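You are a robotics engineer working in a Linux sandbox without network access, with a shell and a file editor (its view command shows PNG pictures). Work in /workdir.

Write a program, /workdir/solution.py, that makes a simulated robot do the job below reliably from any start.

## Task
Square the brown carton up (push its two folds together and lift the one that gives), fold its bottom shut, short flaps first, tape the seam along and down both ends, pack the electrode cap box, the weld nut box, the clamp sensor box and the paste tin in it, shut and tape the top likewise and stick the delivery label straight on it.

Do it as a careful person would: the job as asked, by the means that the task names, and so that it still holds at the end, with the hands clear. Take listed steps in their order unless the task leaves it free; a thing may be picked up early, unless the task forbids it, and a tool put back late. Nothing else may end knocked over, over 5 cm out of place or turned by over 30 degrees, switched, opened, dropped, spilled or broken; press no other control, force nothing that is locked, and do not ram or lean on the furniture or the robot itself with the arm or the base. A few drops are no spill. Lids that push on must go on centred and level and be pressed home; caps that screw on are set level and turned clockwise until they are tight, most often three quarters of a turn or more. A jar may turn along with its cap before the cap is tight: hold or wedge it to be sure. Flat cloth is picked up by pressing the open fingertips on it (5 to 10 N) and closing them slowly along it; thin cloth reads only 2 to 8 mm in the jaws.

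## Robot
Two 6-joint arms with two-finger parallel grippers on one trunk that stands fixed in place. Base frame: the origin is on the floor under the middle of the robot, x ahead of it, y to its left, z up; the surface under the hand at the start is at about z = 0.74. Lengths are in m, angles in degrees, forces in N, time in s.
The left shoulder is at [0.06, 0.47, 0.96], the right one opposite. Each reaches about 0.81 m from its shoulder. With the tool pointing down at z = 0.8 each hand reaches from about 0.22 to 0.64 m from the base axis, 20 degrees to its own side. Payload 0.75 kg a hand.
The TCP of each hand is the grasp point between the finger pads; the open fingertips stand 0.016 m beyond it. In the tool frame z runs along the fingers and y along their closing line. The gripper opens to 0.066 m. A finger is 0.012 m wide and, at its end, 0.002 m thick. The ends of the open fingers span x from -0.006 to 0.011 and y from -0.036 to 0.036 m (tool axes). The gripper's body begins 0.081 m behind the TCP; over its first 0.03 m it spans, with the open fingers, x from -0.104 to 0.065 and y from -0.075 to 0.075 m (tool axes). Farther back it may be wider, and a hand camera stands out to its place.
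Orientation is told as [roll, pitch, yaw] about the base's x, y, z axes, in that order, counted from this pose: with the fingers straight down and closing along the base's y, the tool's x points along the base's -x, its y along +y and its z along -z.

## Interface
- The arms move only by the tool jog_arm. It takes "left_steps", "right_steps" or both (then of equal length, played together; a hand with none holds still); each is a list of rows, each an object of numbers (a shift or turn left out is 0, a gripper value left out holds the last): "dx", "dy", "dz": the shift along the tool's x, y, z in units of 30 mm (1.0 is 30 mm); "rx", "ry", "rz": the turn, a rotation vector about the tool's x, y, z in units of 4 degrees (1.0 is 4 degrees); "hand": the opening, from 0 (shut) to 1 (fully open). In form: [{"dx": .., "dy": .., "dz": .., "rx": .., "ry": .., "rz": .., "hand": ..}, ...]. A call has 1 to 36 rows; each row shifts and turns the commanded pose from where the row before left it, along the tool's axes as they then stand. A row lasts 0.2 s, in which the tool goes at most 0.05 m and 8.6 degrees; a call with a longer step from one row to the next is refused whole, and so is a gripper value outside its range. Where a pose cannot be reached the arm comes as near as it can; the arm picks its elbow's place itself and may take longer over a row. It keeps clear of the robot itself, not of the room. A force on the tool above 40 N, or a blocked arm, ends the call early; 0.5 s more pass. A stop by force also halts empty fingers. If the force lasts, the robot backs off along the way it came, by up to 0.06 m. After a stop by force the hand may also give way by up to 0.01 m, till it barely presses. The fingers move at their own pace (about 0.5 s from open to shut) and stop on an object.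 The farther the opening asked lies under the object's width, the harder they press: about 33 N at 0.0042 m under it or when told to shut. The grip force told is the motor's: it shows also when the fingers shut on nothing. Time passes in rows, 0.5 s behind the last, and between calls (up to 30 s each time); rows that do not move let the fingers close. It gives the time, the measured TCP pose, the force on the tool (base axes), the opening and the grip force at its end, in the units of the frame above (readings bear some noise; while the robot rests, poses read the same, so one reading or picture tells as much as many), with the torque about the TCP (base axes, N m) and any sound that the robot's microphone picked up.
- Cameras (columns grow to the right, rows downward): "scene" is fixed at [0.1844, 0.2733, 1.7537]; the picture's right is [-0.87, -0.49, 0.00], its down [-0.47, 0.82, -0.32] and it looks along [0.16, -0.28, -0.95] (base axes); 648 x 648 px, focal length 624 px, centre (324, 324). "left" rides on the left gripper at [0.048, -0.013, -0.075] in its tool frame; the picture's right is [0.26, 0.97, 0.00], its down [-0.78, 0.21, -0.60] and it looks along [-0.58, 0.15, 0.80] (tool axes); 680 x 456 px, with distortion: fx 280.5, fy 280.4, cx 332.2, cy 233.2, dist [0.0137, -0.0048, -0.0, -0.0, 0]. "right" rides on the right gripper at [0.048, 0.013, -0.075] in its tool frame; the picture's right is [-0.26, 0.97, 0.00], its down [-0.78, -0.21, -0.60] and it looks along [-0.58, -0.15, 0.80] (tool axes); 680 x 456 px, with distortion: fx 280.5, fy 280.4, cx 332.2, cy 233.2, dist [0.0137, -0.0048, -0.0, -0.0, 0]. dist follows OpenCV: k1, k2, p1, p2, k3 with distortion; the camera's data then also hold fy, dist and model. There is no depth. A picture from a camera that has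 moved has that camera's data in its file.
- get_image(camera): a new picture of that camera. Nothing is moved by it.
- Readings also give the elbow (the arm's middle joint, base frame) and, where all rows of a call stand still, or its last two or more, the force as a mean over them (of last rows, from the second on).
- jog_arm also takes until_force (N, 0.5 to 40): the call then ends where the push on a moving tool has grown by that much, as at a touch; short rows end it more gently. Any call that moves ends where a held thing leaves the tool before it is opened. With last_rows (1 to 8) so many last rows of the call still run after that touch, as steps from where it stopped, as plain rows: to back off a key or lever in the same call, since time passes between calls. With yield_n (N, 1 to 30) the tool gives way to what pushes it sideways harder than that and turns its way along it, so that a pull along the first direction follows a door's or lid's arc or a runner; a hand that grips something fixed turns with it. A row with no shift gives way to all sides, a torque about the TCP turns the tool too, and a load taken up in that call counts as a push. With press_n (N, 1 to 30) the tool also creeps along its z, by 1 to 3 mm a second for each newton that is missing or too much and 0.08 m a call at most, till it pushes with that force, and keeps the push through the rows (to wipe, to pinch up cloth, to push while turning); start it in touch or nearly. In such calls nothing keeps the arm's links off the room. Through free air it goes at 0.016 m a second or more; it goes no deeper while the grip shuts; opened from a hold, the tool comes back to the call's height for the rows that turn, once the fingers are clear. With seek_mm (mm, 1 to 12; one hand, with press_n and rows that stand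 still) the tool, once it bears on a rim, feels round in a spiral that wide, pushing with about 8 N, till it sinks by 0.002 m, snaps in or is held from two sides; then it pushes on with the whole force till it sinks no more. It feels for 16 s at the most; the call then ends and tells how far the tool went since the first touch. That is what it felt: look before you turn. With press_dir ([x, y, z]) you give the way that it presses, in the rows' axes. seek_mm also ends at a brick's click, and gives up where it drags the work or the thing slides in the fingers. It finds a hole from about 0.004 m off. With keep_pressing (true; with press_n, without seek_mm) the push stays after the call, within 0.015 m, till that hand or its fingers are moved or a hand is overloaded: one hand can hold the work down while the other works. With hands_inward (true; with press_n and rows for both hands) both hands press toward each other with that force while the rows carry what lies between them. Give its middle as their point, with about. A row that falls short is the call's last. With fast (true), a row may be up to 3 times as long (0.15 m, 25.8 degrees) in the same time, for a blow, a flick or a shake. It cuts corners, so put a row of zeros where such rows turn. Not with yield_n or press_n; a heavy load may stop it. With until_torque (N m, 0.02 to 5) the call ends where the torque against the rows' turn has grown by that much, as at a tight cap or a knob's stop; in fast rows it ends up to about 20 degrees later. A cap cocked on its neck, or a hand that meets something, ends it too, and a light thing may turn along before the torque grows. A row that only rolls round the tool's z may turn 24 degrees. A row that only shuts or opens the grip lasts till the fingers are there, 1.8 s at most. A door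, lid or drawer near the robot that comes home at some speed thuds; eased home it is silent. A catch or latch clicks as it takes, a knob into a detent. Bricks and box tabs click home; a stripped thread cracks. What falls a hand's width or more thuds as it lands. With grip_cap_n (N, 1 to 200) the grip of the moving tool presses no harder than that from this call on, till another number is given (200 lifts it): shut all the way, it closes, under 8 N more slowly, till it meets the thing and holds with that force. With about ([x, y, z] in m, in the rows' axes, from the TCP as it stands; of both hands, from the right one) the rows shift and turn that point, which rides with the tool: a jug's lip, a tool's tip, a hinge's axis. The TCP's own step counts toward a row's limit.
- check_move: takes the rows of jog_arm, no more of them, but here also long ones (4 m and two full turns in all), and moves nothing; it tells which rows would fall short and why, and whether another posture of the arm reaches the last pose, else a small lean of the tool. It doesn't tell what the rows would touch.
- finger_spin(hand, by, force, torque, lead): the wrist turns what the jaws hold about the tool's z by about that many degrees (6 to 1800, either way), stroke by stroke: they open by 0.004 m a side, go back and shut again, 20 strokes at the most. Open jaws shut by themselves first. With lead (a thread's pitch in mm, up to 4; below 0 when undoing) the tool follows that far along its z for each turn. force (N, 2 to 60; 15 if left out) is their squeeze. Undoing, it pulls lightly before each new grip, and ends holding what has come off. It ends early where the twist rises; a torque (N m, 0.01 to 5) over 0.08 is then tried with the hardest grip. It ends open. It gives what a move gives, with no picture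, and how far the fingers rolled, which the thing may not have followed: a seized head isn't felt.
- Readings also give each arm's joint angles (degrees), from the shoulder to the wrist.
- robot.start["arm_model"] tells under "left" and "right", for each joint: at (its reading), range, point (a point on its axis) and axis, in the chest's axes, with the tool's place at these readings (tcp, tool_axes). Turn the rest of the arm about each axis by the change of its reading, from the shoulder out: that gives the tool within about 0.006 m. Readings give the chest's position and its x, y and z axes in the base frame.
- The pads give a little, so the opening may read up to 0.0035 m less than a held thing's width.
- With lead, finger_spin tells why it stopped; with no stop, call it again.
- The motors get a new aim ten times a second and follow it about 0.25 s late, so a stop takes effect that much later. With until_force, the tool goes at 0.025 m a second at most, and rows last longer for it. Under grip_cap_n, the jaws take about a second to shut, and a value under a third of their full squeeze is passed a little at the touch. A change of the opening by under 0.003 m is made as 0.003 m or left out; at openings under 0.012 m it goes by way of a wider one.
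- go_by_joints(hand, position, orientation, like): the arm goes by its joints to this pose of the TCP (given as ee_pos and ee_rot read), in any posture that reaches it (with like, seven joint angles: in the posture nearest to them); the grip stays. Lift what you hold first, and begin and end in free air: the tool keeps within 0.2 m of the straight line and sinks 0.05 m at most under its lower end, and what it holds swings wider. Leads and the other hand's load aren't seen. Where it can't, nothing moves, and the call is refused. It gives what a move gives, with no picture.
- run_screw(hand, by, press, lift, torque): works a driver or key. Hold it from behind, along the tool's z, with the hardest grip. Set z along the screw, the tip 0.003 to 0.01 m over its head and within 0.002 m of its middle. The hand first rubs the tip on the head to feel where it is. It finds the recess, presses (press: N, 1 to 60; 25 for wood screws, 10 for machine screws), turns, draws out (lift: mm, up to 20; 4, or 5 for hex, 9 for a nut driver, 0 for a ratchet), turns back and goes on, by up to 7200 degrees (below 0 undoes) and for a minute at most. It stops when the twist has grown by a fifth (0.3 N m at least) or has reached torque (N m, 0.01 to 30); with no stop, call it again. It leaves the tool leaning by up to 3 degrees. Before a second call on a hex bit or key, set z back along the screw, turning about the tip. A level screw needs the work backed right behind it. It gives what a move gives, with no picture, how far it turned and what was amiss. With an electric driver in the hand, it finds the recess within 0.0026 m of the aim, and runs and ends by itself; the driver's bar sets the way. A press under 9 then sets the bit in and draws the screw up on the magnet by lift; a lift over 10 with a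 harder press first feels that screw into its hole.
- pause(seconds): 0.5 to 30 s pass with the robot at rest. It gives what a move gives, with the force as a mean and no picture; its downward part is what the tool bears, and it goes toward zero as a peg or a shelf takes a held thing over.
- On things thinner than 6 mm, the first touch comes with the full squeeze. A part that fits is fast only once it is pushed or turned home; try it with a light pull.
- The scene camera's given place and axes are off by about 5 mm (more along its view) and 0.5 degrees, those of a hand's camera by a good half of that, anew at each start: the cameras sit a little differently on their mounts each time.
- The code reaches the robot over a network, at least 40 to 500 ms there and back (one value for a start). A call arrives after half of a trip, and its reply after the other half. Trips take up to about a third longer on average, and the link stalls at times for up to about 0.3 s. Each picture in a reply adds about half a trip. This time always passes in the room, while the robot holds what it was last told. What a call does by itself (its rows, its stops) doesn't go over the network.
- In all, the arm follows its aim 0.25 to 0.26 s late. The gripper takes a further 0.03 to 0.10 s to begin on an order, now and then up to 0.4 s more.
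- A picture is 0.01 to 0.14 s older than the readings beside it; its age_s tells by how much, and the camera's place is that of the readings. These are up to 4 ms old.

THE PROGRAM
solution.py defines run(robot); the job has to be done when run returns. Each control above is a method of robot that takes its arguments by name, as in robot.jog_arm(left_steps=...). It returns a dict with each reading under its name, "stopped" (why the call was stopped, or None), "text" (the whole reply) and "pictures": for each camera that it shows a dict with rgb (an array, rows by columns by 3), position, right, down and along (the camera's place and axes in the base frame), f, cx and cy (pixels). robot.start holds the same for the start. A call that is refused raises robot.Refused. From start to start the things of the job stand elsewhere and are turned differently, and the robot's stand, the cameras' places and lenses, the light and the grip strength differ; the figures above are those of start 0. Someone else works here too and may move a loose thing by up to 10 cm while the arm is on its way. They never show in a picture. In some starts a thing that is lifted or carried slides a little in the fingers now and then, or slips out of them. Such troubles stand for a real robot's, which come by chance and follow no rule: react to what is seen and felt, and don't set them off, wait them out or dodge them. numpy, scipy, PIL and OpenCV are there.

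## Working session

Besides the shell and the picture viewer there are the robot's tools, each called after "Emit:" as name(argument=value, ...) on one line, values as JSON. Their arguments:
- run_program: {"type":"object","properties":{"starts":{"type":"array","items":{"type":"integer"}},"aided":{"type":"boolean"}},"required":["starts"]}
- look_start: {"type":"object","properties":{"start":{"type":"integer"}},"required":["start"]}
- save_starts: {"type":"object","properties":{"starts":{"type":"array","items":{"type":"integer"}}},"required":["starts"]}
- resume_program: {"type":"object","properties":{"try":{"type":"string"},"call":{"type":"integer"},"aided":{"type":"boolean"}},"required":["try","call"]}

Start 0 reads:
time: 0.0
left_ee_pos: [0.4068, 0.3136, 0.9949]
left_ee_rot: [0.3, 0.7, -0.1]
left_wrist_force: [-0.9, 0.0, 0.6]
left_wrist_torque: [0.0, -0.02, 0.01]
left_width: 0.0661
left_grasp_force: 0.1
left_joint angles: [24.2, 5.5, 0.0, 95.6, 0.1, 79.6, 24.1]
left_elbow: [0.1412, 0.4339, 1.2532]
right_ee_pos: [0.2778, -0.0769, 1.0685]
right_ee_rot: [-0.9, 0.4, 0.3]
right_wrist_force: [0.9, 0.4, 0.0]
right_wrist_torque: [0.04, -0.04, 0.0]
right_width: 0.0661
right_grasp_force: 0.0
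right_joint angles: [61.0, 19.5, 0.0, 61.8, 0.0, 99.7, 60.6]
right_elbow: [0.1359, -0.333, 1.2229]
chest position: [-0.0, 0.0001, 0.9601]
chest axes: [[1.0, -0.0002, 0.0], [0.0002, 1.0, 0.0], [0.0, 0.0, 1.0]]
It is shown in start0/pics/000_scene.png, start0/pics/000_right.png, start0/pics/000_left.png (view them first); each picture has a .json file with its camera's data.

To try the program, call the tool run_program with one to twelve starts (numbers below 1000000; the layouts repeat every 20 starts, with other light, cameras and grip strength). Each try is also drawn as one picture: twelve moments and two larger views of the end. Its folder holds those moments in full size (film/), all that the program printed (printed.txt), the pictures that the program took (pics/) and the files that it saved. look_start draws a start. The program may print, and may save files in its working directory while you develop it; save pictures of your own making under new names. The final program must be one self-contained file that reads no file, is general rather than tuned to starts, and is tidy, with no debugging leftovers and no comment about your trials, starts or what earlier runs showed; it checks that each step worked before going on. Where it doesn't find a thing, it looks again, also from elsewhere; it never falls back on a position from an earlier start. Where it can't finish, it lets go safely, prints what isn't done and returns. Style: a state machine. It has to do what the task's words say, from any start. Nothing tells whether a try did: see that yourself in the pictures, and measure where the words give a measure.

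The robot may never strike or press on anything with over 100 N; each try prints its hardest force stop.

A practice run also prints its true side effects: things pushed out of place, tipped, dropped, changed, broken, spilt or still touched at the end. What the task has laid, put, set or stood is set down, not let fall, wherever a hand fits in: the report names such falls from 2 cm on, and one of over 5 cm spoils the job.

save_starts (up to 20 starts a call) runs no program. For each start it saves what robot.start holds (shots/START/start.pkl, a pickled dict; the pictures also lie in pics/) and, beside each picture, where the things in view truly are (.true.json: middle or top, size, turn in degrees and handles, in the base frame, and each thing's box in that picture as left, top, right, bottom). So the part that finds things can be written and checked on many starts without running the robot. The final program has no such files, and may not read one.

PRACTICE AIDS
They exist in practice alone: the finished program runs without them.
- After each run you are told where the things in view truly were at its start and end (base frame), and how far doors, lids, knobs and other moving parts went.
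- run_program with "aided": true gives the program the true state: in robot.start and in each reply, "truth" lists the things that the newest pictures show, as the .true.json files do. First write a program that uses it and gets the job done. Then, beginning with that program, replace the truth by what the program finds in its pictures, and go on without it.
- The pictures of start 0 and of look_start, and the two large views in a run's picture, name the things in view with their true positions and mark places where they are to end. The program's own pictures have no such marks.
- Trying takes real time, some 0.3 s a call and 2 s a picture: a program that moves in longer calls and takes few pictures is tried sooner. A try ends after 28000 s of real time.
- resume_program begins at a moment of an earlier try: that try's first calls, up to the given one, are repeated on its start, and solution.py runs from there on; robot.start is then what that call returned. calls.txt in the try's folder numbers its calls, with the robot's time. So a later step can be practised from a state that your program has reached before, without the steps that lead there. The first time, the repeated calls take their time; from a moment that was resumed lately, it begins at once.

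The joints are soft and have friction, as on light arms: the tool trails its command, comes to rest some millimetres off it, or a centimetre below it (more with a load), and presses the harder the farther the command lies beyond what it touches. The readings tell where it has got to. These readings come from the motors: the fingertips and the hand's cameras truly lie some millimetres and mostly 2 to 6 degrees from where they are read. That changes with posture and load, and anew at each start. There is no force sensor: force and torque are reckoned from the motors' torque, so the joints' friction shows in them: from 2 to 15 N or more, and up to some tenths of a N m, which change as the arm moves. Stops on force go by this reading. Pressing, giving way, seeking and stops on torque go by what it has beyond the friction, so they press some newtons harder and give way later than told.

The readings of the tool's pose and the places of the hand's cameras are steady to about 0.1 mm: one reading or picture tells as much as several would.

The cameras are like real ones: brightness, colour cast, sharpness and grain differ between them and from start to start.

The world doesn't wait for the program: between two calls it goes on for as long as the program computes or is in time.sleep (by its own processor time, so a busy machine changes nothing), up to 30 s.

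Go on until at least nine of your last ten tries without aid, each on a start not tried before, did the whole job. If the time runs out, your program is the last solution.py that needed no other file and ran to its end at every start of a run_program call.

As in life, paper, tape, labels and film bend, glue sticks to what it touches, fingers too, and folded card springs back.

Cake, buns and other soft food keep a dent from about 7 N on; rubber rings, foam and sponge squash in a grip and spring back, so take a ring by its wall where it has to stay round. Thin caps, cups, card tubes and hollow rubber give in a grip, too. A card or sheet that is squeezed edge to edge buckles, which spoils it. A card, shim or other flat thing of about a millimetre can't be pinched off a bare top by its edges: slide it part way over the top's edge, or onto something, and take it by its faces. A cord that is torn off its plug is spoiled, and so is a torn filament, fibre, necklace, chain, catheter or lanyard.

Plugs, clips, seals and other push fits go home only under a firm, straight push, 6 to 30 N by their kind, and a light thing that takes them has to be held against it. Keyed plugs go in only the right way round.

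```bash
cd /workdir; ls -laR . | head -50; nproc; free -g; python3 -c "import numpy, scipy, cv2, PIL; print(numpy.__version__, scipy.__version__, cv2.__version__, PIL.__version__)"; python3 --version
```

```text
.:
total 16
drwxr-xr-x  4 agent agent 4096 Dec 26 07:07 .
drwxr-xr-x 22 root  root  4096 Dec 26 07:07 ..
drwxr-xr-x  2 agent agent 4096 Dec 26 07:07 pics
drwxr-xr-x  3 agent agent 4096 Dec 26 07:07 start0

./pics:
total 8
drwxr-xr-x 2 agent agent 4096 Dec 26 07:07 .
drwxr-xr-x 4 agent agent 4096 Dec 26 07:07 ..

./start0:
total 12
drwxr-xr-x 3 agent agent 4096 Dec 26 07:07 .
drwxr-xr-x 4 agent agent 4096 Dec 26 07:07 ..
drwxr-xr-x 2 agent agent 4096 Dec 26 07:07 pics

./start0/pics:
total 1324
drwxr-xr-x 2 agent agent   4096 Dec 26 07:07 .
drwxr-xr-x 3 agent agent   4096 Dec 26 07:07 ..
-rw-r--r-- 1 agent agent    272 Jan  1  1970 000_left.json
-rw-r--r-- 1 agent agent 392007 Jan  1  1970 000_left.png
-rw-r--r-- 1 agent agent    275 Jan  1  1970 000_right.json
-rw-r--r-- 1 agent agent 390902 Jan  1  1970 000_right.png
-rw-r--r-- 1 agent agent    199 Jan  1  1970 000_scene.json
-rw-r--r-- 1 agent agent 547639 Jan  1  1970 000_scene.png
2
               total        used        free      shared  buff/cache   available
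Mem:               3           0           3           0           0           3
Swap:              0           0           0
2.3.5 1.16.1 4.12.0 12.3.0
Python 3.13.15
```

View /workdir/start0/pics/000_scene.png

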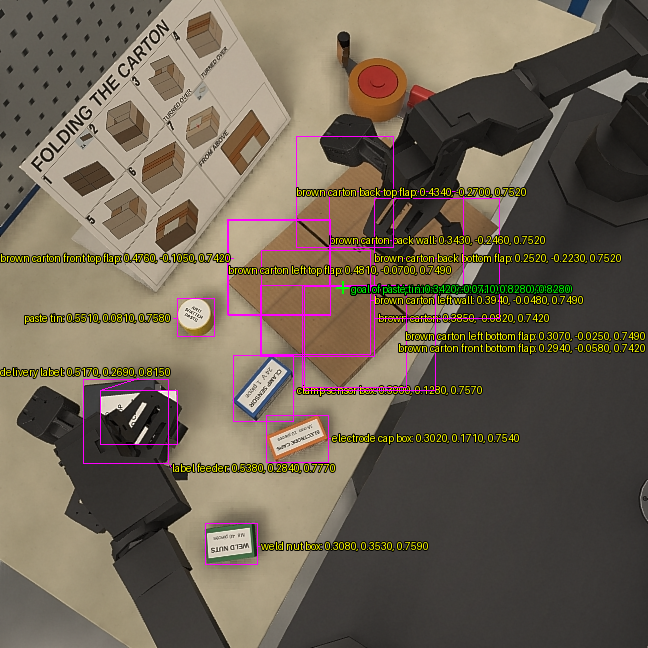

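View /workdir/start0/pics/000_right.png

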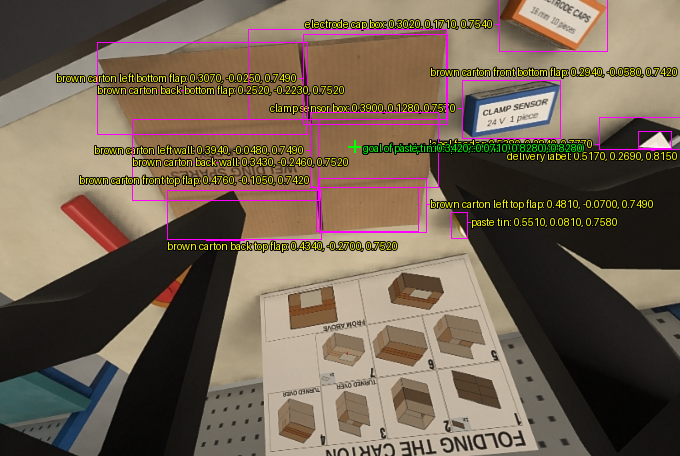

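View /workdir/start0/pics/000_left.png

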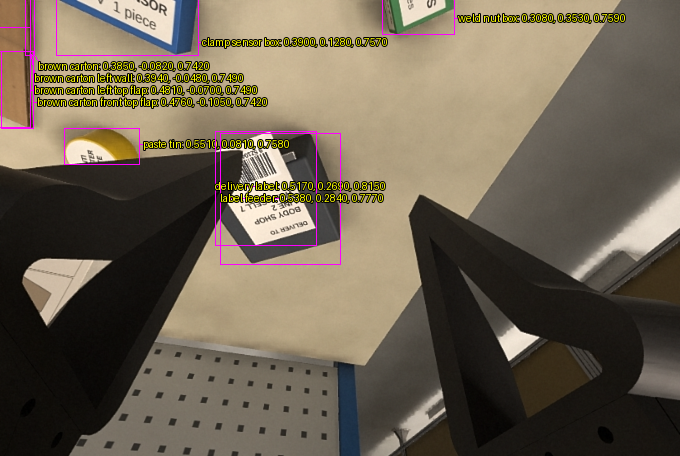

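Emit:
save_starts(starts=[0,1,2,3,4,5,6,7,8,9,10,11,12,13,14,15,16,17,18,19])

```text
shots/0: start.pkl, pics/000_scene.true.json, pics/000_right.true.json, pics/000_left.true.json
shots/1: start.pkl, pics/000_scene.true.json, pics/000_right.true.json, pics/000_left.true.json
shots/2: start.pkl, pics/000_scene.true.json, pics/000_right.true.json, pics/000_left.true.json
shots/3: start.pkl, pics/000_scene.true.json, pics/000_right.true.json, pics/000_left.true.json
shots/4: start.pkl, pics/000_scene.true.json, pics/000_right.true.json, pics/000_left.true.json
shots/5: start.pkl, pics/000_scene.true.json, pics/000_right.true.json, pics/000_left.true.json
shots/6: start.pkl, pics/000_scene.true.json, pics/000_right.true.json, pics/000_left.true.json
shots/7: start.pkl, pics/000_scene.true.json, pics/000_right.true.json, pics/000_left.true.json
shots/8: start.pkl, pics/000_scene.true.json, pics/000_right.true.json, pics/000_left.true.json
shots/9: start.pkl, pics/000_scene.true.json, pics/000_right.true.json, pics/000_left.true.json
shots/10: start.pkl, pics/000_scene.true.json, pics/000_right.true.json, pics/000_left.true.json
shots/11: start.pkl, pics/000_scene.true.json, pics/000_right.true.json, pics/000_left.true.json
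shots/12: start.pkl, pics/000_scene.true.json, pics/000_right.true.json, pics/000_left.true.json
shots/13: start.pkl, pics/000_scene.true.json, pics/000_right.true.json, pics/000_left.true.json
shots/14: start.pkl, pics/000_scene.true.json, pics/000_right.true.json, pics/000_left.true.json
shots/15: start.pkl, pics/000_scene.true.json, pics/000_right.true.json, pics/000_left.true.json
shots/16: start.pkl, pics/000_scene.true.json, pics/000_right.true.json, pics/000_left.true.json
shots/17: start.pkl, pics/000_scene.true.json, pics/000_right.true.json, pics/000_left.true.json
shots/18: start.pkl, pics/000_scene.true.json, pics/000_right.true.json, pics/000_left.true.json
shots/19: start.pkl, pics/000_scene.true.json, pics/000_right.true.json, pics/000_left.true.json
```

```bash
cd /workdir; cat start0/pics/*.json; ls shots/0 shots/0/pics pics | head -40
```

```text
{"position": [0.3584, 0.3015, 1.0704], "right": [-0.2557, 0.9667, 0.0064], "down": [0.7818, 0.2029, 0.5896], "along": [0.5687, 0.1558, -0.8076], "f": 280.5, "cx": 332.2, "cy": 233.2, "fy": 280.4, "dist": [0.0137, -0.0048, -0.0, -0.0, 0], "model": "radial", "age_s": 0.082}{"position": [0.2298, -0.0633, 1.1439], "right": [0.2495, 0.9683, -0.0165], "down": [0.7808, -0.1911, 0.5947], "along": [0.5727, -0.1612, -0.8038], "f": 280.5, "cx": 332.2, "cy": 233.2, "fy": 280.4, "dist": [0.0137, -0.0048, -0.0, -0.0, 0], "model": "radial", "age_s": 0.081}{"position": [0.1844, 0.2733, 1.7537], "right": [-0.8705, -0.4922, 0.0], "down": [-0.4658, 0.8237, -0.3234], "along": [0.1592, -0.2815, -0.9463], "f": 623.6, "cx": 324.0, "cy": 324.0, "age_s": 0.091}pics:

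shots/0:
pics
start.pkl

shots/0/pics:
000_left.json
000_left.png
000_left.true.json
000_right.json
000_right.png
000_right.true.json
000_scene.json
000_scene.png
000_scene.true.json
```

```bash
cd /workdir; python3 -c "
import json
d=json.load(open('shots/0/pics/000_scene.true.json'))
print(type(d))
for t in (d if isinstance(d,list) else d.items()): print(t)
import pickle
s=pickle.load(open('shots/0/start.pkl','rb'))
for k,v in s.items():
    if k!='pictures': print(k, v)
print({k:v for k,v in s['pictures']['left'].items() if k!='rgb'})
"
```

```text
<class 'dict'>
('time_s', 0.0)
('things', [{'name': 'brown carton', 'centre': [0.385, -0.082, 0.742], 'size': [0.24, 0.101, 0.004], 'yaw': -104.0, 'tilt': 0, 'foot_top_z': [0.74, 0.743], 'box': [260, 285, 374, 356]}, {'name': 'electrode cap box', 'centre': [0.302, 0.171, 0.754], 'size': [0.088, 0.04, 0.028], 'yaw': 52.0, 'tilt': 0, 'foot_top_z': [0.74, 0.768], 'box': [266, 415, 328, 462]}, {'name': 'brown carton inside', 'top': [0.342, -0.071, 0.828], 'size': [0.228, 0.158], 'yaw': -104.0}, {'name': 'weld nut box', 'centre': [0.308, 0.353, 0.759], 'size': [0.07, 0.048, 0.038], 'yaw': 37.0, 'tilt': 0, 'foot_top_z': [0.74, 0.778], 'box': [205, 523, 257, 564]}, {'name': 'clamp sensor box', 'centre': [0.39, 0.128, 0.757], 'size': [0.095, 0.045, 0.034], 'yaw': 82.0, 'tilt': 0, 'foot_top_z': [0.74, 0.774], 'box': [233, 355, 293, 421]}, {'name': 'paste tin', 'centre': [0.551, 0.081, 0.758], 'size': [0.056, 0.056, 0.037], 'yaw': -179.0, 'tilt': 0, 'foot_top_z': [0.74, 0.777], 'box': [177, 298, 214, 336]}, {'name': 'delivery label', 'centre': [0.517, 0.269, 0.815], 'size': [0.076, 0.114, 0.0], 'yaw': -55.0, 'tilt': 0, 'foot_top_z': [0.814, 0.816], 'box': [100, 390, 177, 444]}, {'name': 'label feeder', 'centre': [0.538, 0.284, 0.777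], 'size': [0.12, 0.118, 0.075], 'yaw': -55.0, 'tilt': 0, 'foot_top_z': [0.74, 0.815], 'box': [83, 379, 168, 463]}, {'name': 'brown carton left bottom flap', 'centre': [0.307, -0.025, 0.749], 'handles': [[0.266, -0.043, 0.75]], 'moves': 'turns', 'axis': [-0.25, -0.97, 0.03], 'pivot': [0.349, -0.036, 0.749], 'now': 0.0, 'shut_open': [90.0, 0.0], 'box': [302, 285, 406, 387]}, {'name': 'brown carton front bottom flap', 'centre': [0.294, -0.058, 0.742], 'handles': [[0.27, -0.012, 0.742]], 'moves': 'turns', 'axis': [0.25, 0.97, 0.0], 'pivot': [0.336, -0.069, 0.742], 'now': 0.0, 'shut_open': [90.0, 0.0], 'box': [304, 286, 435, 390]}, {'name': 'brown carton left wall', 'centre': [0.394, -0.048, 0.749], 'moves': 'turns', 'axis': [-0.97, 0.25, 0.0], 'pivot': [0.373, -0.13, 0.75], 'now': 2.0, 'shut_open': [90.0, 0.0], 'box': [261, 250, 370, 354]}, {'name': 'brown carton back bottom flap', 'centre': [0.252, -0.223, 0.752], 'handles': [[0.209, -0.252, 0.752]], 'moves': 'turns', 'axis': [-0.25, -0.97, 0.0], 'pivot': [0.294, -0.234, 0.752], 'now': 0.0, 'shut_open': [90.0, 0.0], 'box': [374, 198, 499, 318]}, {'name': 'brown carton back wall', 'centre': [0.343, -0.246, 0.752], 'moves': 'turns', 'axis': [-0.97, 0.25, 0.0], 'pivot': [0.313, -0.362, 0.75], 'now': 178.0, 'shut_open': [90.0, 0.0], 'box': [329, 191, 463, 286]}, {'name': 'brown carton left top flap', 'centre': [0.481, -0.07, 0.749], 'handles': [[0.515, -0.079, 0.749]], 'moves': 'turns', 'axis': [0.25, 0.97, -0.03], 'pivot': [0.439, -0.059, 0.749], 'now': 0.0, 'shut_open': [90.0, 0.0], 'box': [228, 220, 330, 315]}, {'name': 'brown carton front top flap', 'centre': [0.476, -0.105, 0.742], 'handles': [[0.51, -0.114, 0.742]], 'moves': 'turns', 'axis': [-0.25, -0.97, 0.0], 'pivot': [0.434, -0.094, 0.742], 'now': 0.0, 'shut_open': [90.0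, 0.0], 'box': [227, 219, 330, 314]}, {'name': 'brown carton back top flap', 'centre': [0.434, -0.27, 0.752], 'handles': [[0.467, -0.278, 0.752]], 'moves': 'turns', 'axis': [0.25, 0.97, 0.0], 'pivot': [0.392, -0.259, 0.752], 'now': 0.0, 'shut_open': [90.0, 0.0], 'box': [296, 136, 393, 247]}])
stopped None
text time: 0.0
left_ee_pos: [0.4068, 0.3136, 0.9949]
left_ee_rot: [0.3, 0.7, -0.1]
left_wrist_force: [-0.9, 0.0, 0.6]
left_wrist_torque: [0.0, -0.02, 0.01]
left_width: 0.0661
left_grasp_force: 0.1
left_joint angles: [24.2, 5.5, 0.0, 95.6, 0.1, 79.6, 24.1]
left_elbow: [0.1412, 0.4339, 1.2532]
right_ee_pos: [0.2778, -0.0769, 1.0685]
right_ee_rot: [-0.9, 0.4, 0.3]
right_wrist_force: [0.9, 0.4, 0.0]
right_wrist_torque: [0.04, -0.04, 0.0]
right_width: 0.0661
right_grasp_force: 0.0
right_joint angles: [61.0, 19.5, 0.0, 61.8, 0.0, 99.7, 60.6]
right_elbow: [0.1359, -0.333, 1.2229]
chest position: [-0.0, 0.0001, 0.9601]
chest axes: [[1.0, -0.0002, 0.0], [0.0002, 1.0, 0.0], [0.0, 0.0, 1.0]]
time 0.0
left_ee_pos [0.4068, 0.3136, 0.9949]
left_ee_rot [0.3, 0.7, -0.1]
left_wrist_force [-0.9, 0.0, 0.6]
left_wrist_torque [0.0, -0.02, 0.01]
left_width 0.0661
left_grasp_force 0.1
left_joint angles [24.2, 5.5, 0.0, 95.6, 0.1, 79.6, 24.1]
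left_elbow [0.1412, 0.4339, 1.2532]
right_ee_pos [0.2778, -0.0769, 1.0685]
right_ee_rot [-0.9, 0.4, 0.3]
right_wrist_force [0.9, 0.4, 0.0]
right_wrist_torque [0.04, -0.04, 0.0]
right_width 0.0661
right_grasp_force 0.0
right_joint angles [61.0, 19.5, 0.0, 61.8, 0.0, 99.7, 60.6]
right_elbow [0.1359, -0.333, 1.2229]
chest position [-0.0, 0.0001, 0.9601]
chest axes [[1.0, -0.0002, 0.0], [0.0002, 1.0, 0.0], [0.0, 0.0, 1.0]]
arm_model {'left': {'at': [24.23, 5.55, 0.0, 95.61, 0.05, 79.58, 24.11], 'range': [[-175.0, 175.0], [-104.0, 70.0], [0.0, 0.0], [2.0, 178.0], [-175.0, 175.0], [-105.0, 126.0], [-175.0, 175.0]], 'point': [[0.06, 0.47, -0.048], [0.06, 0.47, 0.0], [0.06, 0.47, 0.0], [0.1405, 0.4338, 0.2928], [0.3194, 0.3533, 0.2541], [0.4089, 0.313, 0.2348], [0.4076, 0.3135, 0.13]], 'axis': [[0.0, 0.0, -1.0], [0.4103, 0.9119, 0.0], [0.0, 0.0, 0.0], [0.4103, 0.9119, 0.0], [-0.8947, 0.4026, 0.1935], [0.4102, 0.912, -0.0009], [0.0122, -0.0045, 0.9999]], 'slides': [False, False, False, False, False, False, False], 'tcp': [0.4065, 0.3139, 0.035], 'tool_axes': [[-0.9999, 0.0011, 0.0114], [0.0011, 1.0, 0.0045], [-0.0114, 0.0045, -0.9999]]}, 'right': {'at': [61.01, 19.51, 0.0, 61.8, 0.01, 99.68, 60.64], 'range': [[-175.0, 175.0], [-104.0, 70.0], [0.0, 0.0], [2.0, 178.0], [-175.0, 175.0], [-105.0, 126.0], [-175.0, 175.0]], 'point': [[0.06, -0.47, -0.0481], [0.06, -0.47, 0.0], [0.06, -0.47, 0.0], [0.1358, -0.3333, 0.2629], [0.2316, -0.1603, 0.2931], [0.2795, -0.0739, 0.3082], [0.2786, -0.0754, 0.2035]], 'axis': [[0.0, 0.0, 1.0], [-0.8747, 0.4847, 0.0], [0.0, 0.0, 0.0], [-0.8747, 0.4847, 0.0], [0.4791, 0.8647, 0.1511], [-0.8747, 0.4847, 0.0002], [-0.0085, -0.015, -0.9999]], 'slides': [False, False, False, False, False, False, False], 'tcp': [0.2779, -0.0769, 0.1085], 'tool_axes': [[-1.0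, -0.0057, 0.0078], [-0.0058, 0.9999, -0.015], [-0.0077, -0.015, -0.9999]]}}
{'position': array([0.3584, 0.3015, 1.0704]), 'right': array([-0.2557,  0.9667,  0.0064]), 'down': array([0.7818, 0.2029, 0.5896]), 'along': array([ 0.5687,  0.1558, -0.8076]), 'f': 280.5, 'cx': 332.2, 'cy': 233.2, 'fy': 280.4, 'dist': array([ 0.0137, -0.0048, -0.    , -0.    ,  0.    ]), 'model': 'radial', 'age_s': 0.082}
```

```bash
cd /workdir; mkdir -p v; python3 -c "
from PIL import Image
for b in range(2):
    M=Image.new('RGB',(432*4,432*3))
    for i in range(10):
        M.paste(Image.open(f'shots/{b*10+i}/pics/000_scene.png').resize((432,432)),((i%4)*432,(i//4)*432))
    M.save(f'v/m{b}.png')
"
```

```text
(no output)
```

View /workdir/v/m0.png

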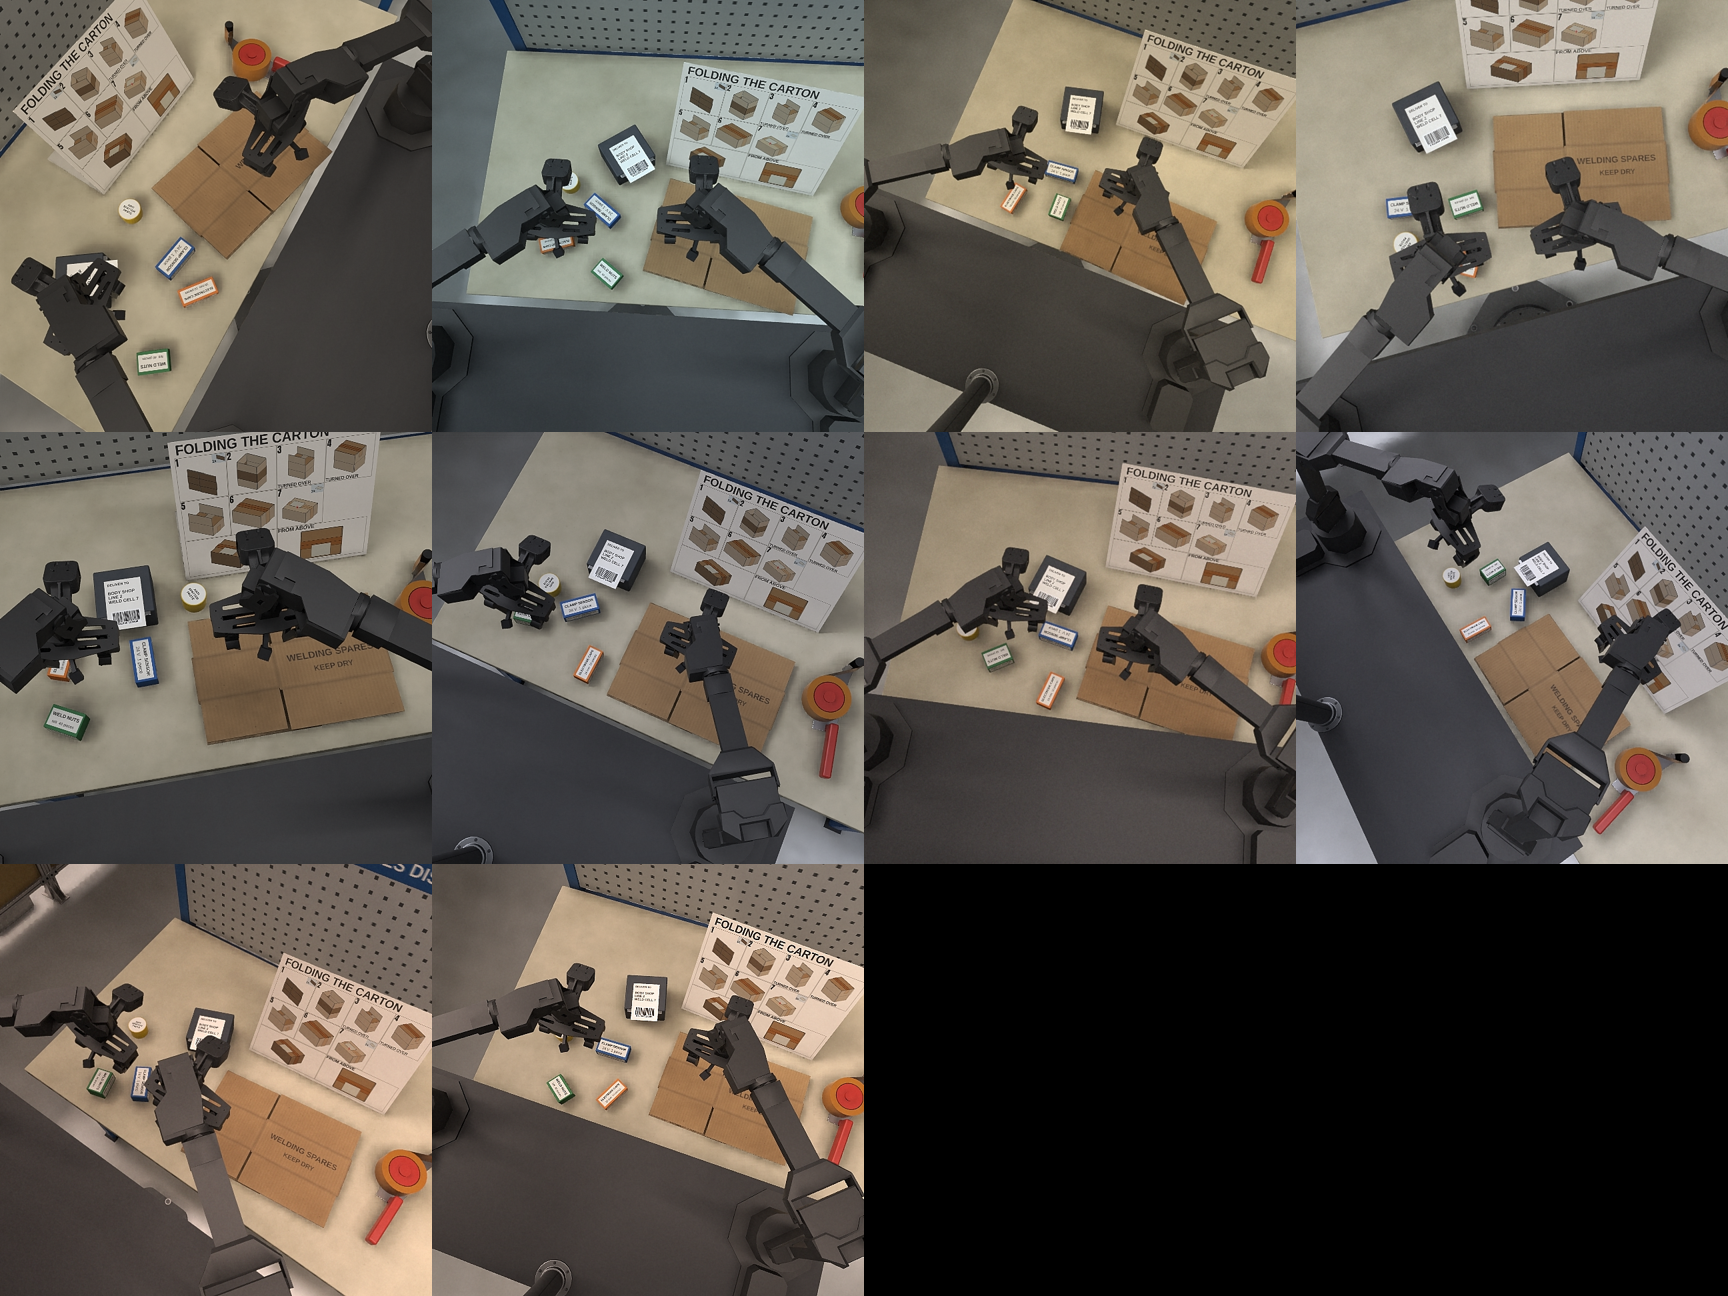

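```bash
cd /workdir; python3 -c "
import json
for i in range(20):
    T={}
    for c in ['scene','left','right']:
        for t in json.load(open(f'shots/{i}/pics/000_{c}.true.json'))['things']: T[t['name']]=t
    s=f'{i:2d} '
    for n in ['brown carton','electrode cap box','weld nut box','clamp sensor box','paste tin','delivery label']:
        t=T.get(n)
        s+= (' %s %.2f %.2f %.3f %4d|'%(n[:3],*t['centre'],t['yaw'])) if t else ' --|'
    print(s, [ (k,v['centre'],v.get('yaw'),v.get('size')) for k,v in T.items() if not k.startswith('brown') and k not in ['electrode cap box','weld nut box','clamp sensor box','paste tin','delivery label','label feeder']], T['brown carton']['size'], T['brown carton inside']['size'])
"
python3 -c "
from PIL import Image
M=Image.new('RGB',(1600,800))
M.paste(Image.open('shots/4/pics/000_scene.png').crop((240,0,590,230)).resize((1050,690),Image.LANCZOS),(0,0))
M.paste(Image.open('shots/5/pics/000_scene.png').crop((530,320,648,530)).resize((450,800),Image.LANCZOS),(1100,0))
M.save('v/a.png')
"
```

```text
 0  bro 0.39 -0.08 0.742 -104| ele 0.30 0.17 0.754   52| wel 0.31 0.35 0.759   37| cla 0.39 0.13 0.757   82| pas 0.55 0.08 0.758 -179| del 0.52 0.27 0.815  -55| [] [0.24, 0.101, 0.004] [0.228, 0.158]
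 1  bro 0.39 -0.16 0.742 -103| ele 0.35 0.22 0.754  108| wel 0.27 0.07 0.759 -127| cla 0.44 0.10 0.757   52| pas 0.52 0.20 0.758    0| del 0.58 0.03 0.815  -56| [] [0.24, 0.101, 0.004] [0.228, 0.158]
 2  bro 0.33 -0.18 0.742  -93| ele 0.30 0.13 0.754  -10| wel 0.32 -0.01 0.759    0| cla 0.43 0.03 0.757  -85| pas 0.40 0.23 0.758 -150| del 0.60 0.03 0.815  -77| [] [0.24, 0.101, 0.004] [0.228, 0.158]
 3  bro 0.50 -0.15 0.742 -102| ele 0.34 0.07 0.754  -29| wel 0.46 0.05 0.759   93| cla 0.49 0.18 0.757  -98| pas 0.41 0.21 0.758  131| del 0.65 0.08 0.815  -78| [] [0.24, 0.101, 0.004] [0.228, 0.158]
 4  bro 0.39 -0.12 0.742  -90| ele 0.47 0.27 0.754  -18| wel 0.34 0.27 0.759 -117| cla 0.44 0.10 0.757 -178| pas 0.57 -0.02 0.758 -154| del 0.55 0.12 0.815  -90| [] [0.24, 0.101, 0.004] [0.228, 0.158]
 5  bro 0.39 -0.21 0.742  -90| ele 0.30 -0.03 0.754   -2| wel 0.36 0.17 0.759  100| cla 0.43 0.06 0.757  -50| pas 0.45 0.16 0.758  171| del 0.55 0.03 0.815  -90| [('leaflet', [0.719, -0.32, 0.873], -90.0, [0.42, 0.193, 0.265])] [0.24, 0.101, 0.004] [0.228, 0.158]
 6  bro 0.36 -0.14 0.742 -101| ele 0.26 0.07 0.754  -17| wel 0.33 0.21 0.759  121| cla 0.41 0.07 0.757   77| pas 0.39 0.31 0.758   78| del 0.51 0.10 0.815 -108| [] [0.24, 0.101, 0.004] [0.228, 0.158]
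 7  bro 0.34 -0.17 0.742  -90| ele 0.25 0.03 0.754   -2| wel 0.40 0.16 0.759 -178| cla 0.40 0.02 0.757   55| pas 0.28 0.21 0.758   58| del 0.50 0.07 0.815  -90| [('leaflet', [0.669, -0.27, 0.873], -90.0, [0.42, 0.193, 0.265]), ('red tape gun', [0.374, -0.566, 0.769], 10.0, [0.307, 0.125, 0.058])] [0.24, 0.101, 0.004] [0.228, 0.158]
 8  bro 0.46 -0.19 0.742  -84| ele 0.46 0.01 0.754   10| wel 0.34 0.21 0.759 -165| cla 0.40 0.12 0.757 -150| pas 0.54 0.25 0.758  -75| del 0.61 0.03 0.815  -69| [] [0.24, 0.101, 0.004] [0.228, 0.158]
 9  bro 0.39 -0.20 0.742  -92| ele 0.27 0.04 0.754  -26| wel 0.24 0.18 0.759 -127| cla 0.40 0.08 0.757  -89| pas 0.41 0.24 0.758   11| del 0.55 0.03 0.815  -75| [] [0.24, 0.101, 0.004] [0.228, 0.158]
10  bro 0.40 -0.20 0.742 -102| ele 0.28 0.04 0.754   -1| wel 0.30 0.14 0.759   94| cla 0.41 0.04 0.757   21| pas 0.43 0.15 0.758 -156| del 0.55 0.05 0.815  -74| [] [0.24, 0.101, 0.004] [0.228, 0.158]
11  bro 0.35 -0.15 0.742  -99| ele 0.25 0.06 0.754   -1| wel 0.24 0.14 0.759   21| cla 0.39 0.11 0.757   60| pas 0.28 0.29 0.758  -52| del 0.54 0.08 0.815  -82| [('leaflet', [0.606, -0.225, 0.873], -89.0, [0.42, 0.193, 0.265])] [0.24, 0.101, 0.004] [0.228, 0.158]
12  bro 0.40 -0.22 0.742  -92| ele 0.41 -0.03 0.754 -128| wel 0.49 0.18 0.759   -4| cla 0.28 0.07 0.757   -5| pas 0.33 0.14 0.758 -176| del 0.52 0.02 0.815 -100| [('leaflet', [0.711, -0.312, 0.873], -97.0, [0.42, 0.193, 0.265])] [0.24, 0.101, 0.004] [0.228, 0.158]Traceback (most recent call last):
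  File "<string>", line 11, in <module>
    print(s, [ (k,v['centre'],v.get('yaw'),v.get('size')) for k,v in T.items() if not k.startswith('brown') and k not in ['electrode cap box','weld nut box','clamp sensor box','paste tin','delivery label','label feeder']], T['brown carton']['size'], T['brown carton inside']['size'])
                                                                                                                                                                                                                               ~^^^^^^^^^^^^^^^^
KeyError: 'brown carton'
```

View /workdir/v/a.png

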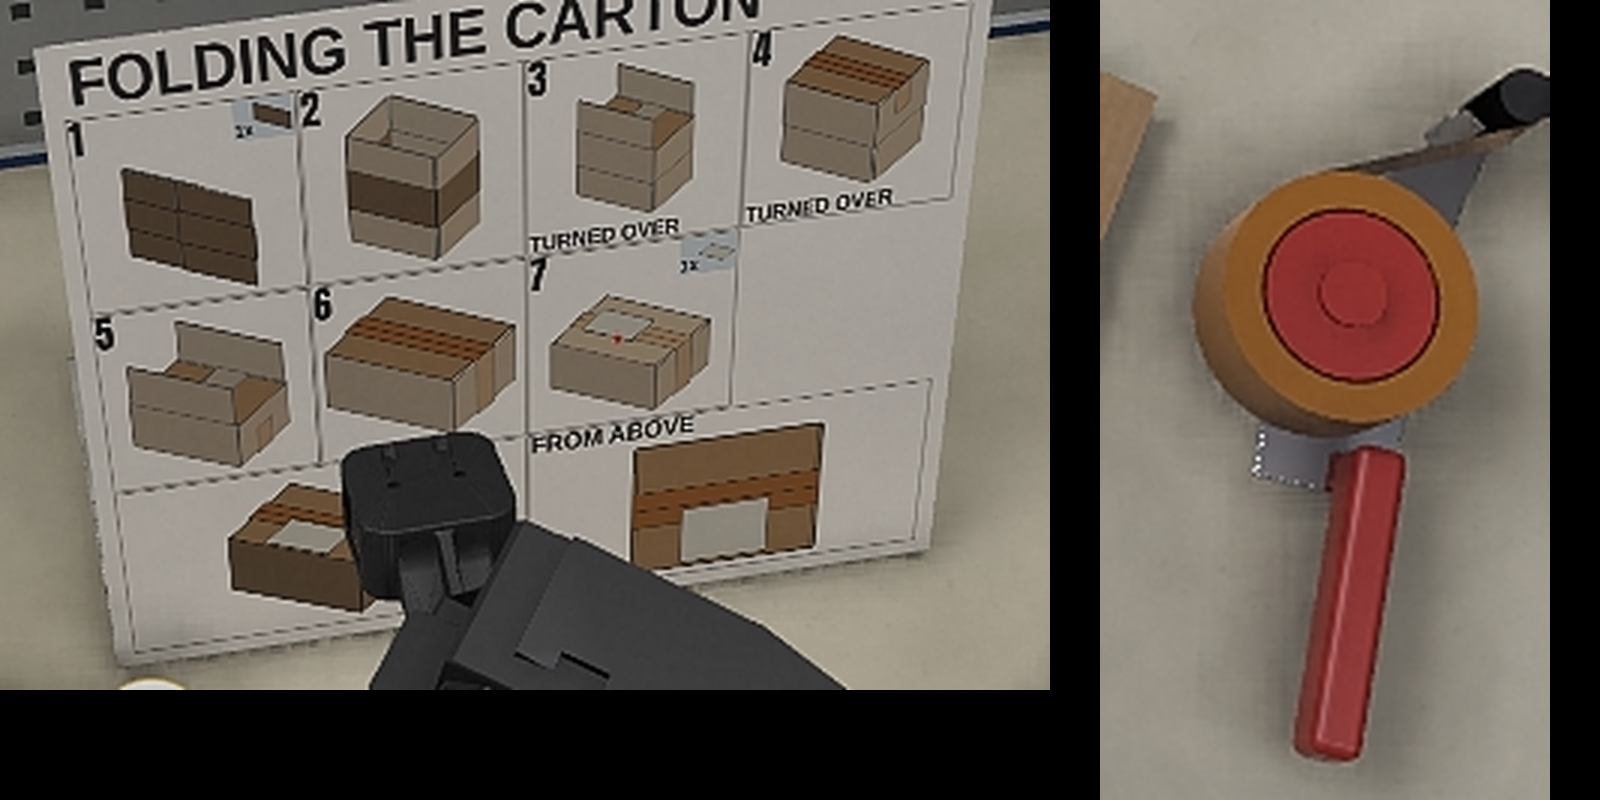

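```bash
cd /workdir; cat > solution.py <<'EOF'
import numpy as np, time, pickle, os
from scipy.spatial.transform import Rotation as Rot
R0=np.diag([-1.,1,-1])
def rpy(r): return Rot.from_euler('xyz',r,degrees=True).as_matrix()@R0
def rows(p0,Ra,p1,Rb,n):
    out=[];p=np.array(p0);R=Ra
    rv=Rot.from_matrix(Ra.T@Rb).as_rotvec()/n
    d=(np.array(p1)-p0)/n
    for i in range(n):
        s=R.T@d/0.03; r=np.degrees(rv)/4
        out.append(dict(dx=s[0],dy=s[1],dz=s[2],rx=r[0],ry=r[1],rz=r[2]))
        R=R@Rot.from_rotvec(rv).as_matrix()
    return [{k:float(v) for k,v in o.items()} for o in out]
def show(r):
    print(r['time'],r['right_ee_pos'],r['right_ee_rot'],r['right_wrist_force'],r['left_ee_pos'],r['left_ee_rot'],r['stopped'],list(r.get('pictures',{})))
def run(robot):
    s=robot.start
    print(os.getcwd(), [a for a in dir(robot) if not a.startswith('_')])
    pr,Rr=np.array(s['right_ee_pos']),rpy(s['right_ee_rot'])
    pl,Rl=np.array(s['left_ee_pos']),rpy(s['left_ee_rot'])
    tr=np.array([0.38,-0.58,0.95]);tl=np.array([0.36,0.15,0.95])
    t=time.time()
    r=robot.jog_arm(right_steps=rows(pr,Rr,tr,rpy([0,0,0]),20),left_steps=rows(pl,Rl,tl,rpy([0,0,0]),20));print(r['text']);print(time.time()-t, r.keys())
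    for i in range(4):
        t=time.time();r=robot.jog_arm(right_steps=[{}]);show(r);print(time.time()-t)
    for i in range(4):
        r=robot.jog_arm(right_steps=[{'dz':0.1}]);show(r)
    for i in range(4):
        r=robot.jog_arm(right_steps=[{'dz':-0.1}]);show(r)
    for i in range(4):
        r=robot.jog_arm(right_steps=[{'dx':0.1}]);show(r)
    for i in range(4):
        r=robot.jog_arm(right_steps=[{'dx':-0.1}]);show(r)
    for c in ['scene','left','right']:
        t=time.time();r=robot.get_image(camera=c);print(time.time()-t,r.keys())
    print(r['text'])
    print(r['truth'])
    r=robot.check_move(right_steps=[{'dx':-30}]);print(r)
EOF
```

```text
(no output)
```

Emit:
run_program(starts=[7], aided=true)

```text
start 7: the program ran to its end; ended at 27 s after 25 calls; force stops 0; side effects: none; picture: runs/002_start7/film.png
truly, at the start (base frame, m): brown carton middle [0.335, -0.165, 0.742], turned -90.0 degrees; electrode cap box middle [0.25, 0.025, 0.754], turned -2.0 degrees; brown carton inside top [0.29, -0.165, 0.828], turned -90.0 degrees; weld nut box middle [0.396, 0.162, 0.759], turned -178.0 degrees; clamp sensor box middle [0.402, 0.024, 0.757], turned 55.0 degrees; paste tin middle [0.276, 0.214, 0.758], turned 58.0 degrees; delivery label middle [0.5, 0.075, 0.815], turned -90.0 degrees; brown carton back top flap middle [0.429, -0.335, 0.752], turned to 0.0 degrees (shut 90.0, open 0.0); brown carton back wall middle [0.335, -0.335, 0.752], turned to 178.0 degrees (shut 90.0, open 0.0); leaflet middle [0.669, -0.27, 0.873], turned -90.0 degrees; brown carton front top flap middle [0.429, -0.165, 0.742], turned to 0.0 degrees (shut 90.0, open 0.0); brown carton left top flap middle [0.425, -0.13, 0.749], turned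 to 0.0 degrees (shut 90.0, open 0.0); brown carton left wall middle [0.335, -0.13, 0.749], turned to 2.0 degrees (shut 90.0, open 0.0); brown carton back bottom flap middle [0.241, -0.335, 0.752], turned to 0.0 degrees (shut 90.0, open 0.0); red tape gun middle [0.374, -0.566, 0.769], turned 10.0 degrees; brown carton front bottom flap middle [0.241, -0.165, 0.742], turned to 0.0 degrees (shut 90.0, open 0.0)
truly, at the end (base frame, m): brown carton middle [0.335, -0.165, 0.742], turned -90.0 degrees; electrode cap box middle [0.25, 0.025, 0.754], turned -2.0 degrees; brown carton inside top [0.29, -0.165, 0.828], turned -90.0 degrees; weld nut box middle [0.396, 0.162, 0.759], turned -178.0 degrees; clamp sensor box middle [0.402, 0.024, 0.757], turned 55.0 degrees; paste tin middle [0.276, 0.214, 0.758], turned 58.0 degrees; delivery label middle [0.5, 0.075, 0.815], turned -90.0 degrees; red tape gun middle [0.374, -0.566, 0.769], turned 10.0 degrees; label feeder middle [0.526, 0.075, 0.777], turned -90.0 degrees; brown carton right wall middle [0.335, -0.37, 0.745], turned to 2.0 degrees (shut 90.0, open 0.0); brown carton right top flap middle [0.425, -0.37, 0.745], turned to -0.0 degrees (shut 90.0, open 0.0); brown carton back wall middle [0.335, -0.335, 0.752], turned to 178.0 degrees (shut 90.0, open 0.0); brown carton back top flap middle [0.429, -0.335, 0.752], turned to 0.0 degrees (shut 90.0, open 0.0); brown carton back bottom flap middle [0.241, -0.335, 0.752], turned to 0.0 degrees (shut 90.0, open 0.0); brown carton left wall middle [0.335, -0.13, 0.749], turned to 2.0 degrees (shut 90.0, open 0.0); brown carton left top flap middle [0.425, -0.13, 0.749], turned to 0.0 degrees (shut 90.0, open 0.0)
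truly, parts that move: brown carton back top flap turns from 90 (shut) to 0 (open) degrees: 0 at the start, 0 to 0 on the way, 0 at the end; brown carton back wall turns from 90 (shut) to 0 (open) degrees: 178 at the start, 178 to 178 on the way, 178 at the end; brown carton front top flap turns from 90 (shut) to 0 (open) degrees: 0 at the start, 0 to 0 on the way, 0 at the end; brown carton left top flap turns from 90 (shut) to 0 (open) degrees: 0 at the start, 0 to 0 on the way, 0 at the end; brown carton left wall turns from 90 (shut) to 0 (open) degrees: 2 at the start, 2 to 2 on the way, 2 at the end; brown carton back bottom flap turns from 90 (shut) to 0 (open) degrees: 0 at the start, 0 to 0 on the way, 0 at the end; brown carton front bottom flap turns from 90 (shut) to 0 (open) degrees: 0 at the start, 0 to 0 on the way, 0 at the end; brown carton left bottom flap turns from 90 (shut) to 0 (open) degrees: 0 at the start, 0 to 0 on the way, 0 at the end
oot_top_z': [0.74, 0.768]}, {'name': 'brown carton inside', 'top': [0.29, -0.165, 0.828], 'size': [0.228, 0.158], 'yaw': -90.0}, {'name': 'weld nut box', 'centre': [0.396, 0.162, 0.759], 'size': [0.07, 0.048, 0.038], 'yaw': -178.0, 'tilt': 0, 'foot_top_z': [0.74, 0.778]}, {'name': 'clamp sensor box', 'centre': [0.402, 0.024, 0.757], 'size': [0.095, 0.045, 0.034], 'yaw': 55.0, 'tilt': 0, 'foot_top_z': [0.74, 0.774]}, {'name': 'paste tin', 'centre': [0.276, 0.214, 0.758], 'size': [0.056, 0.056, 0.037], 'yaw': 58.0, 'tilt': 0, 'foot_top_z': [0.74, 0.777]}, {'name': 'delivery label', 'centre': [0.5, 0.075, 0.815], 'size': [0.076, 0.114, 0.0], 'yaw': -90.0, 'tilt': 0, 'foot_top_z': [0.814, 0.816]}, {'name': 'red tape gun', 'centre': [0.374, -0.566, 0.769], 'size': [0.307, 0.125, 0.058], 'yaw': 10.0, 'tilt': 0, 'foot_top_z':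 [0.74, 0.798], 'handles': [[0.285, -0.599, 0.769]]}, {'name': 'label feeder', 'centre': [0.526, 0.075, 0.777], 'size': [0.12, 0.118, 0.075], 'yaw': -90.0, 'tilt': 0, 'foot_top_z': [0.74, 0.815]}, {'name': 'brown carton right wall', 'centre': [0.335, -0.37, 0.745], 'moves': 'turns', 'axis': [-1.0, 0.0, 0.0], 'pivot': [0.335, -0.285, 0.743], 'now': 2.0, 'shut_open': [90.0, 0.0]}, {'name': 'brown carton right top flap', 'centre': [0.425, -0.37, 0.745], 'handles': [[0.46, -0.37, 0.745]], 'moves': 'turns', 'axis': [0.0, -1.0, 0.03], 'pivot': [0.382, -0.37, 0.745], 'now': -0.0, 'shut_open': [90.0, 0.0]}, {'name': 'brown carton back wall', 'centre': [0.335, -0.335, 0.752], 'moves': 'turns', 'axis': [-1.0, 0.0, 0.0], 'pivot': [0.335, -0.455, 0.75], 'now': 178.0, 'shut_open': [90.0, 0.0]}, {'name': 'brown carton back top flap', 'centre': [0.429, -0.335, 0.752], 'handles': [[0.464, -0.335, 0.752]], 'moves': 'turns', 'axis': [0.0, 1.0, 0.0], 'pivot': [0.386, -0.335, 0.752], 'now': 0.0, 'shut_open': [90.0, 0.0]}, {'name': 'brown carton back bottom flap', 'centre': [0.241, -0.335, 0.752], 'handles': [[0.206, -0.374, 0.752]], 'moves': 'turns', 'axis': [0.0, -1.0, 0.0], 'pivot': [0.284, -0.335, 0.752], 'now': 0.0, 'shut_open': [90.0, 0.0]}, {'name': 'brown carton left wall', 'centre': [0.335, -0.13, 0.749], 'moves': 'turns', 'axis': [-1.0, 0.0, 0.0], 'pivot': [0.335, -0.215, 0.75], 'now': 2.0, 'shut_open': [90.0, 0.0]}, {'name': 'brown carton left top flap', 'centre': [0.425, -0.13, 0.749], 'handles': [[0.46, -0.13, 0.749]], 'moves': 'turns', 'axis': [0.0, 1.0, -0.03], 'pivot': [0.382, -0.13, 0.749], 'now': 0.0, 'shut_open': [90.0, 0.0]}], 'pictures': {}}
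```

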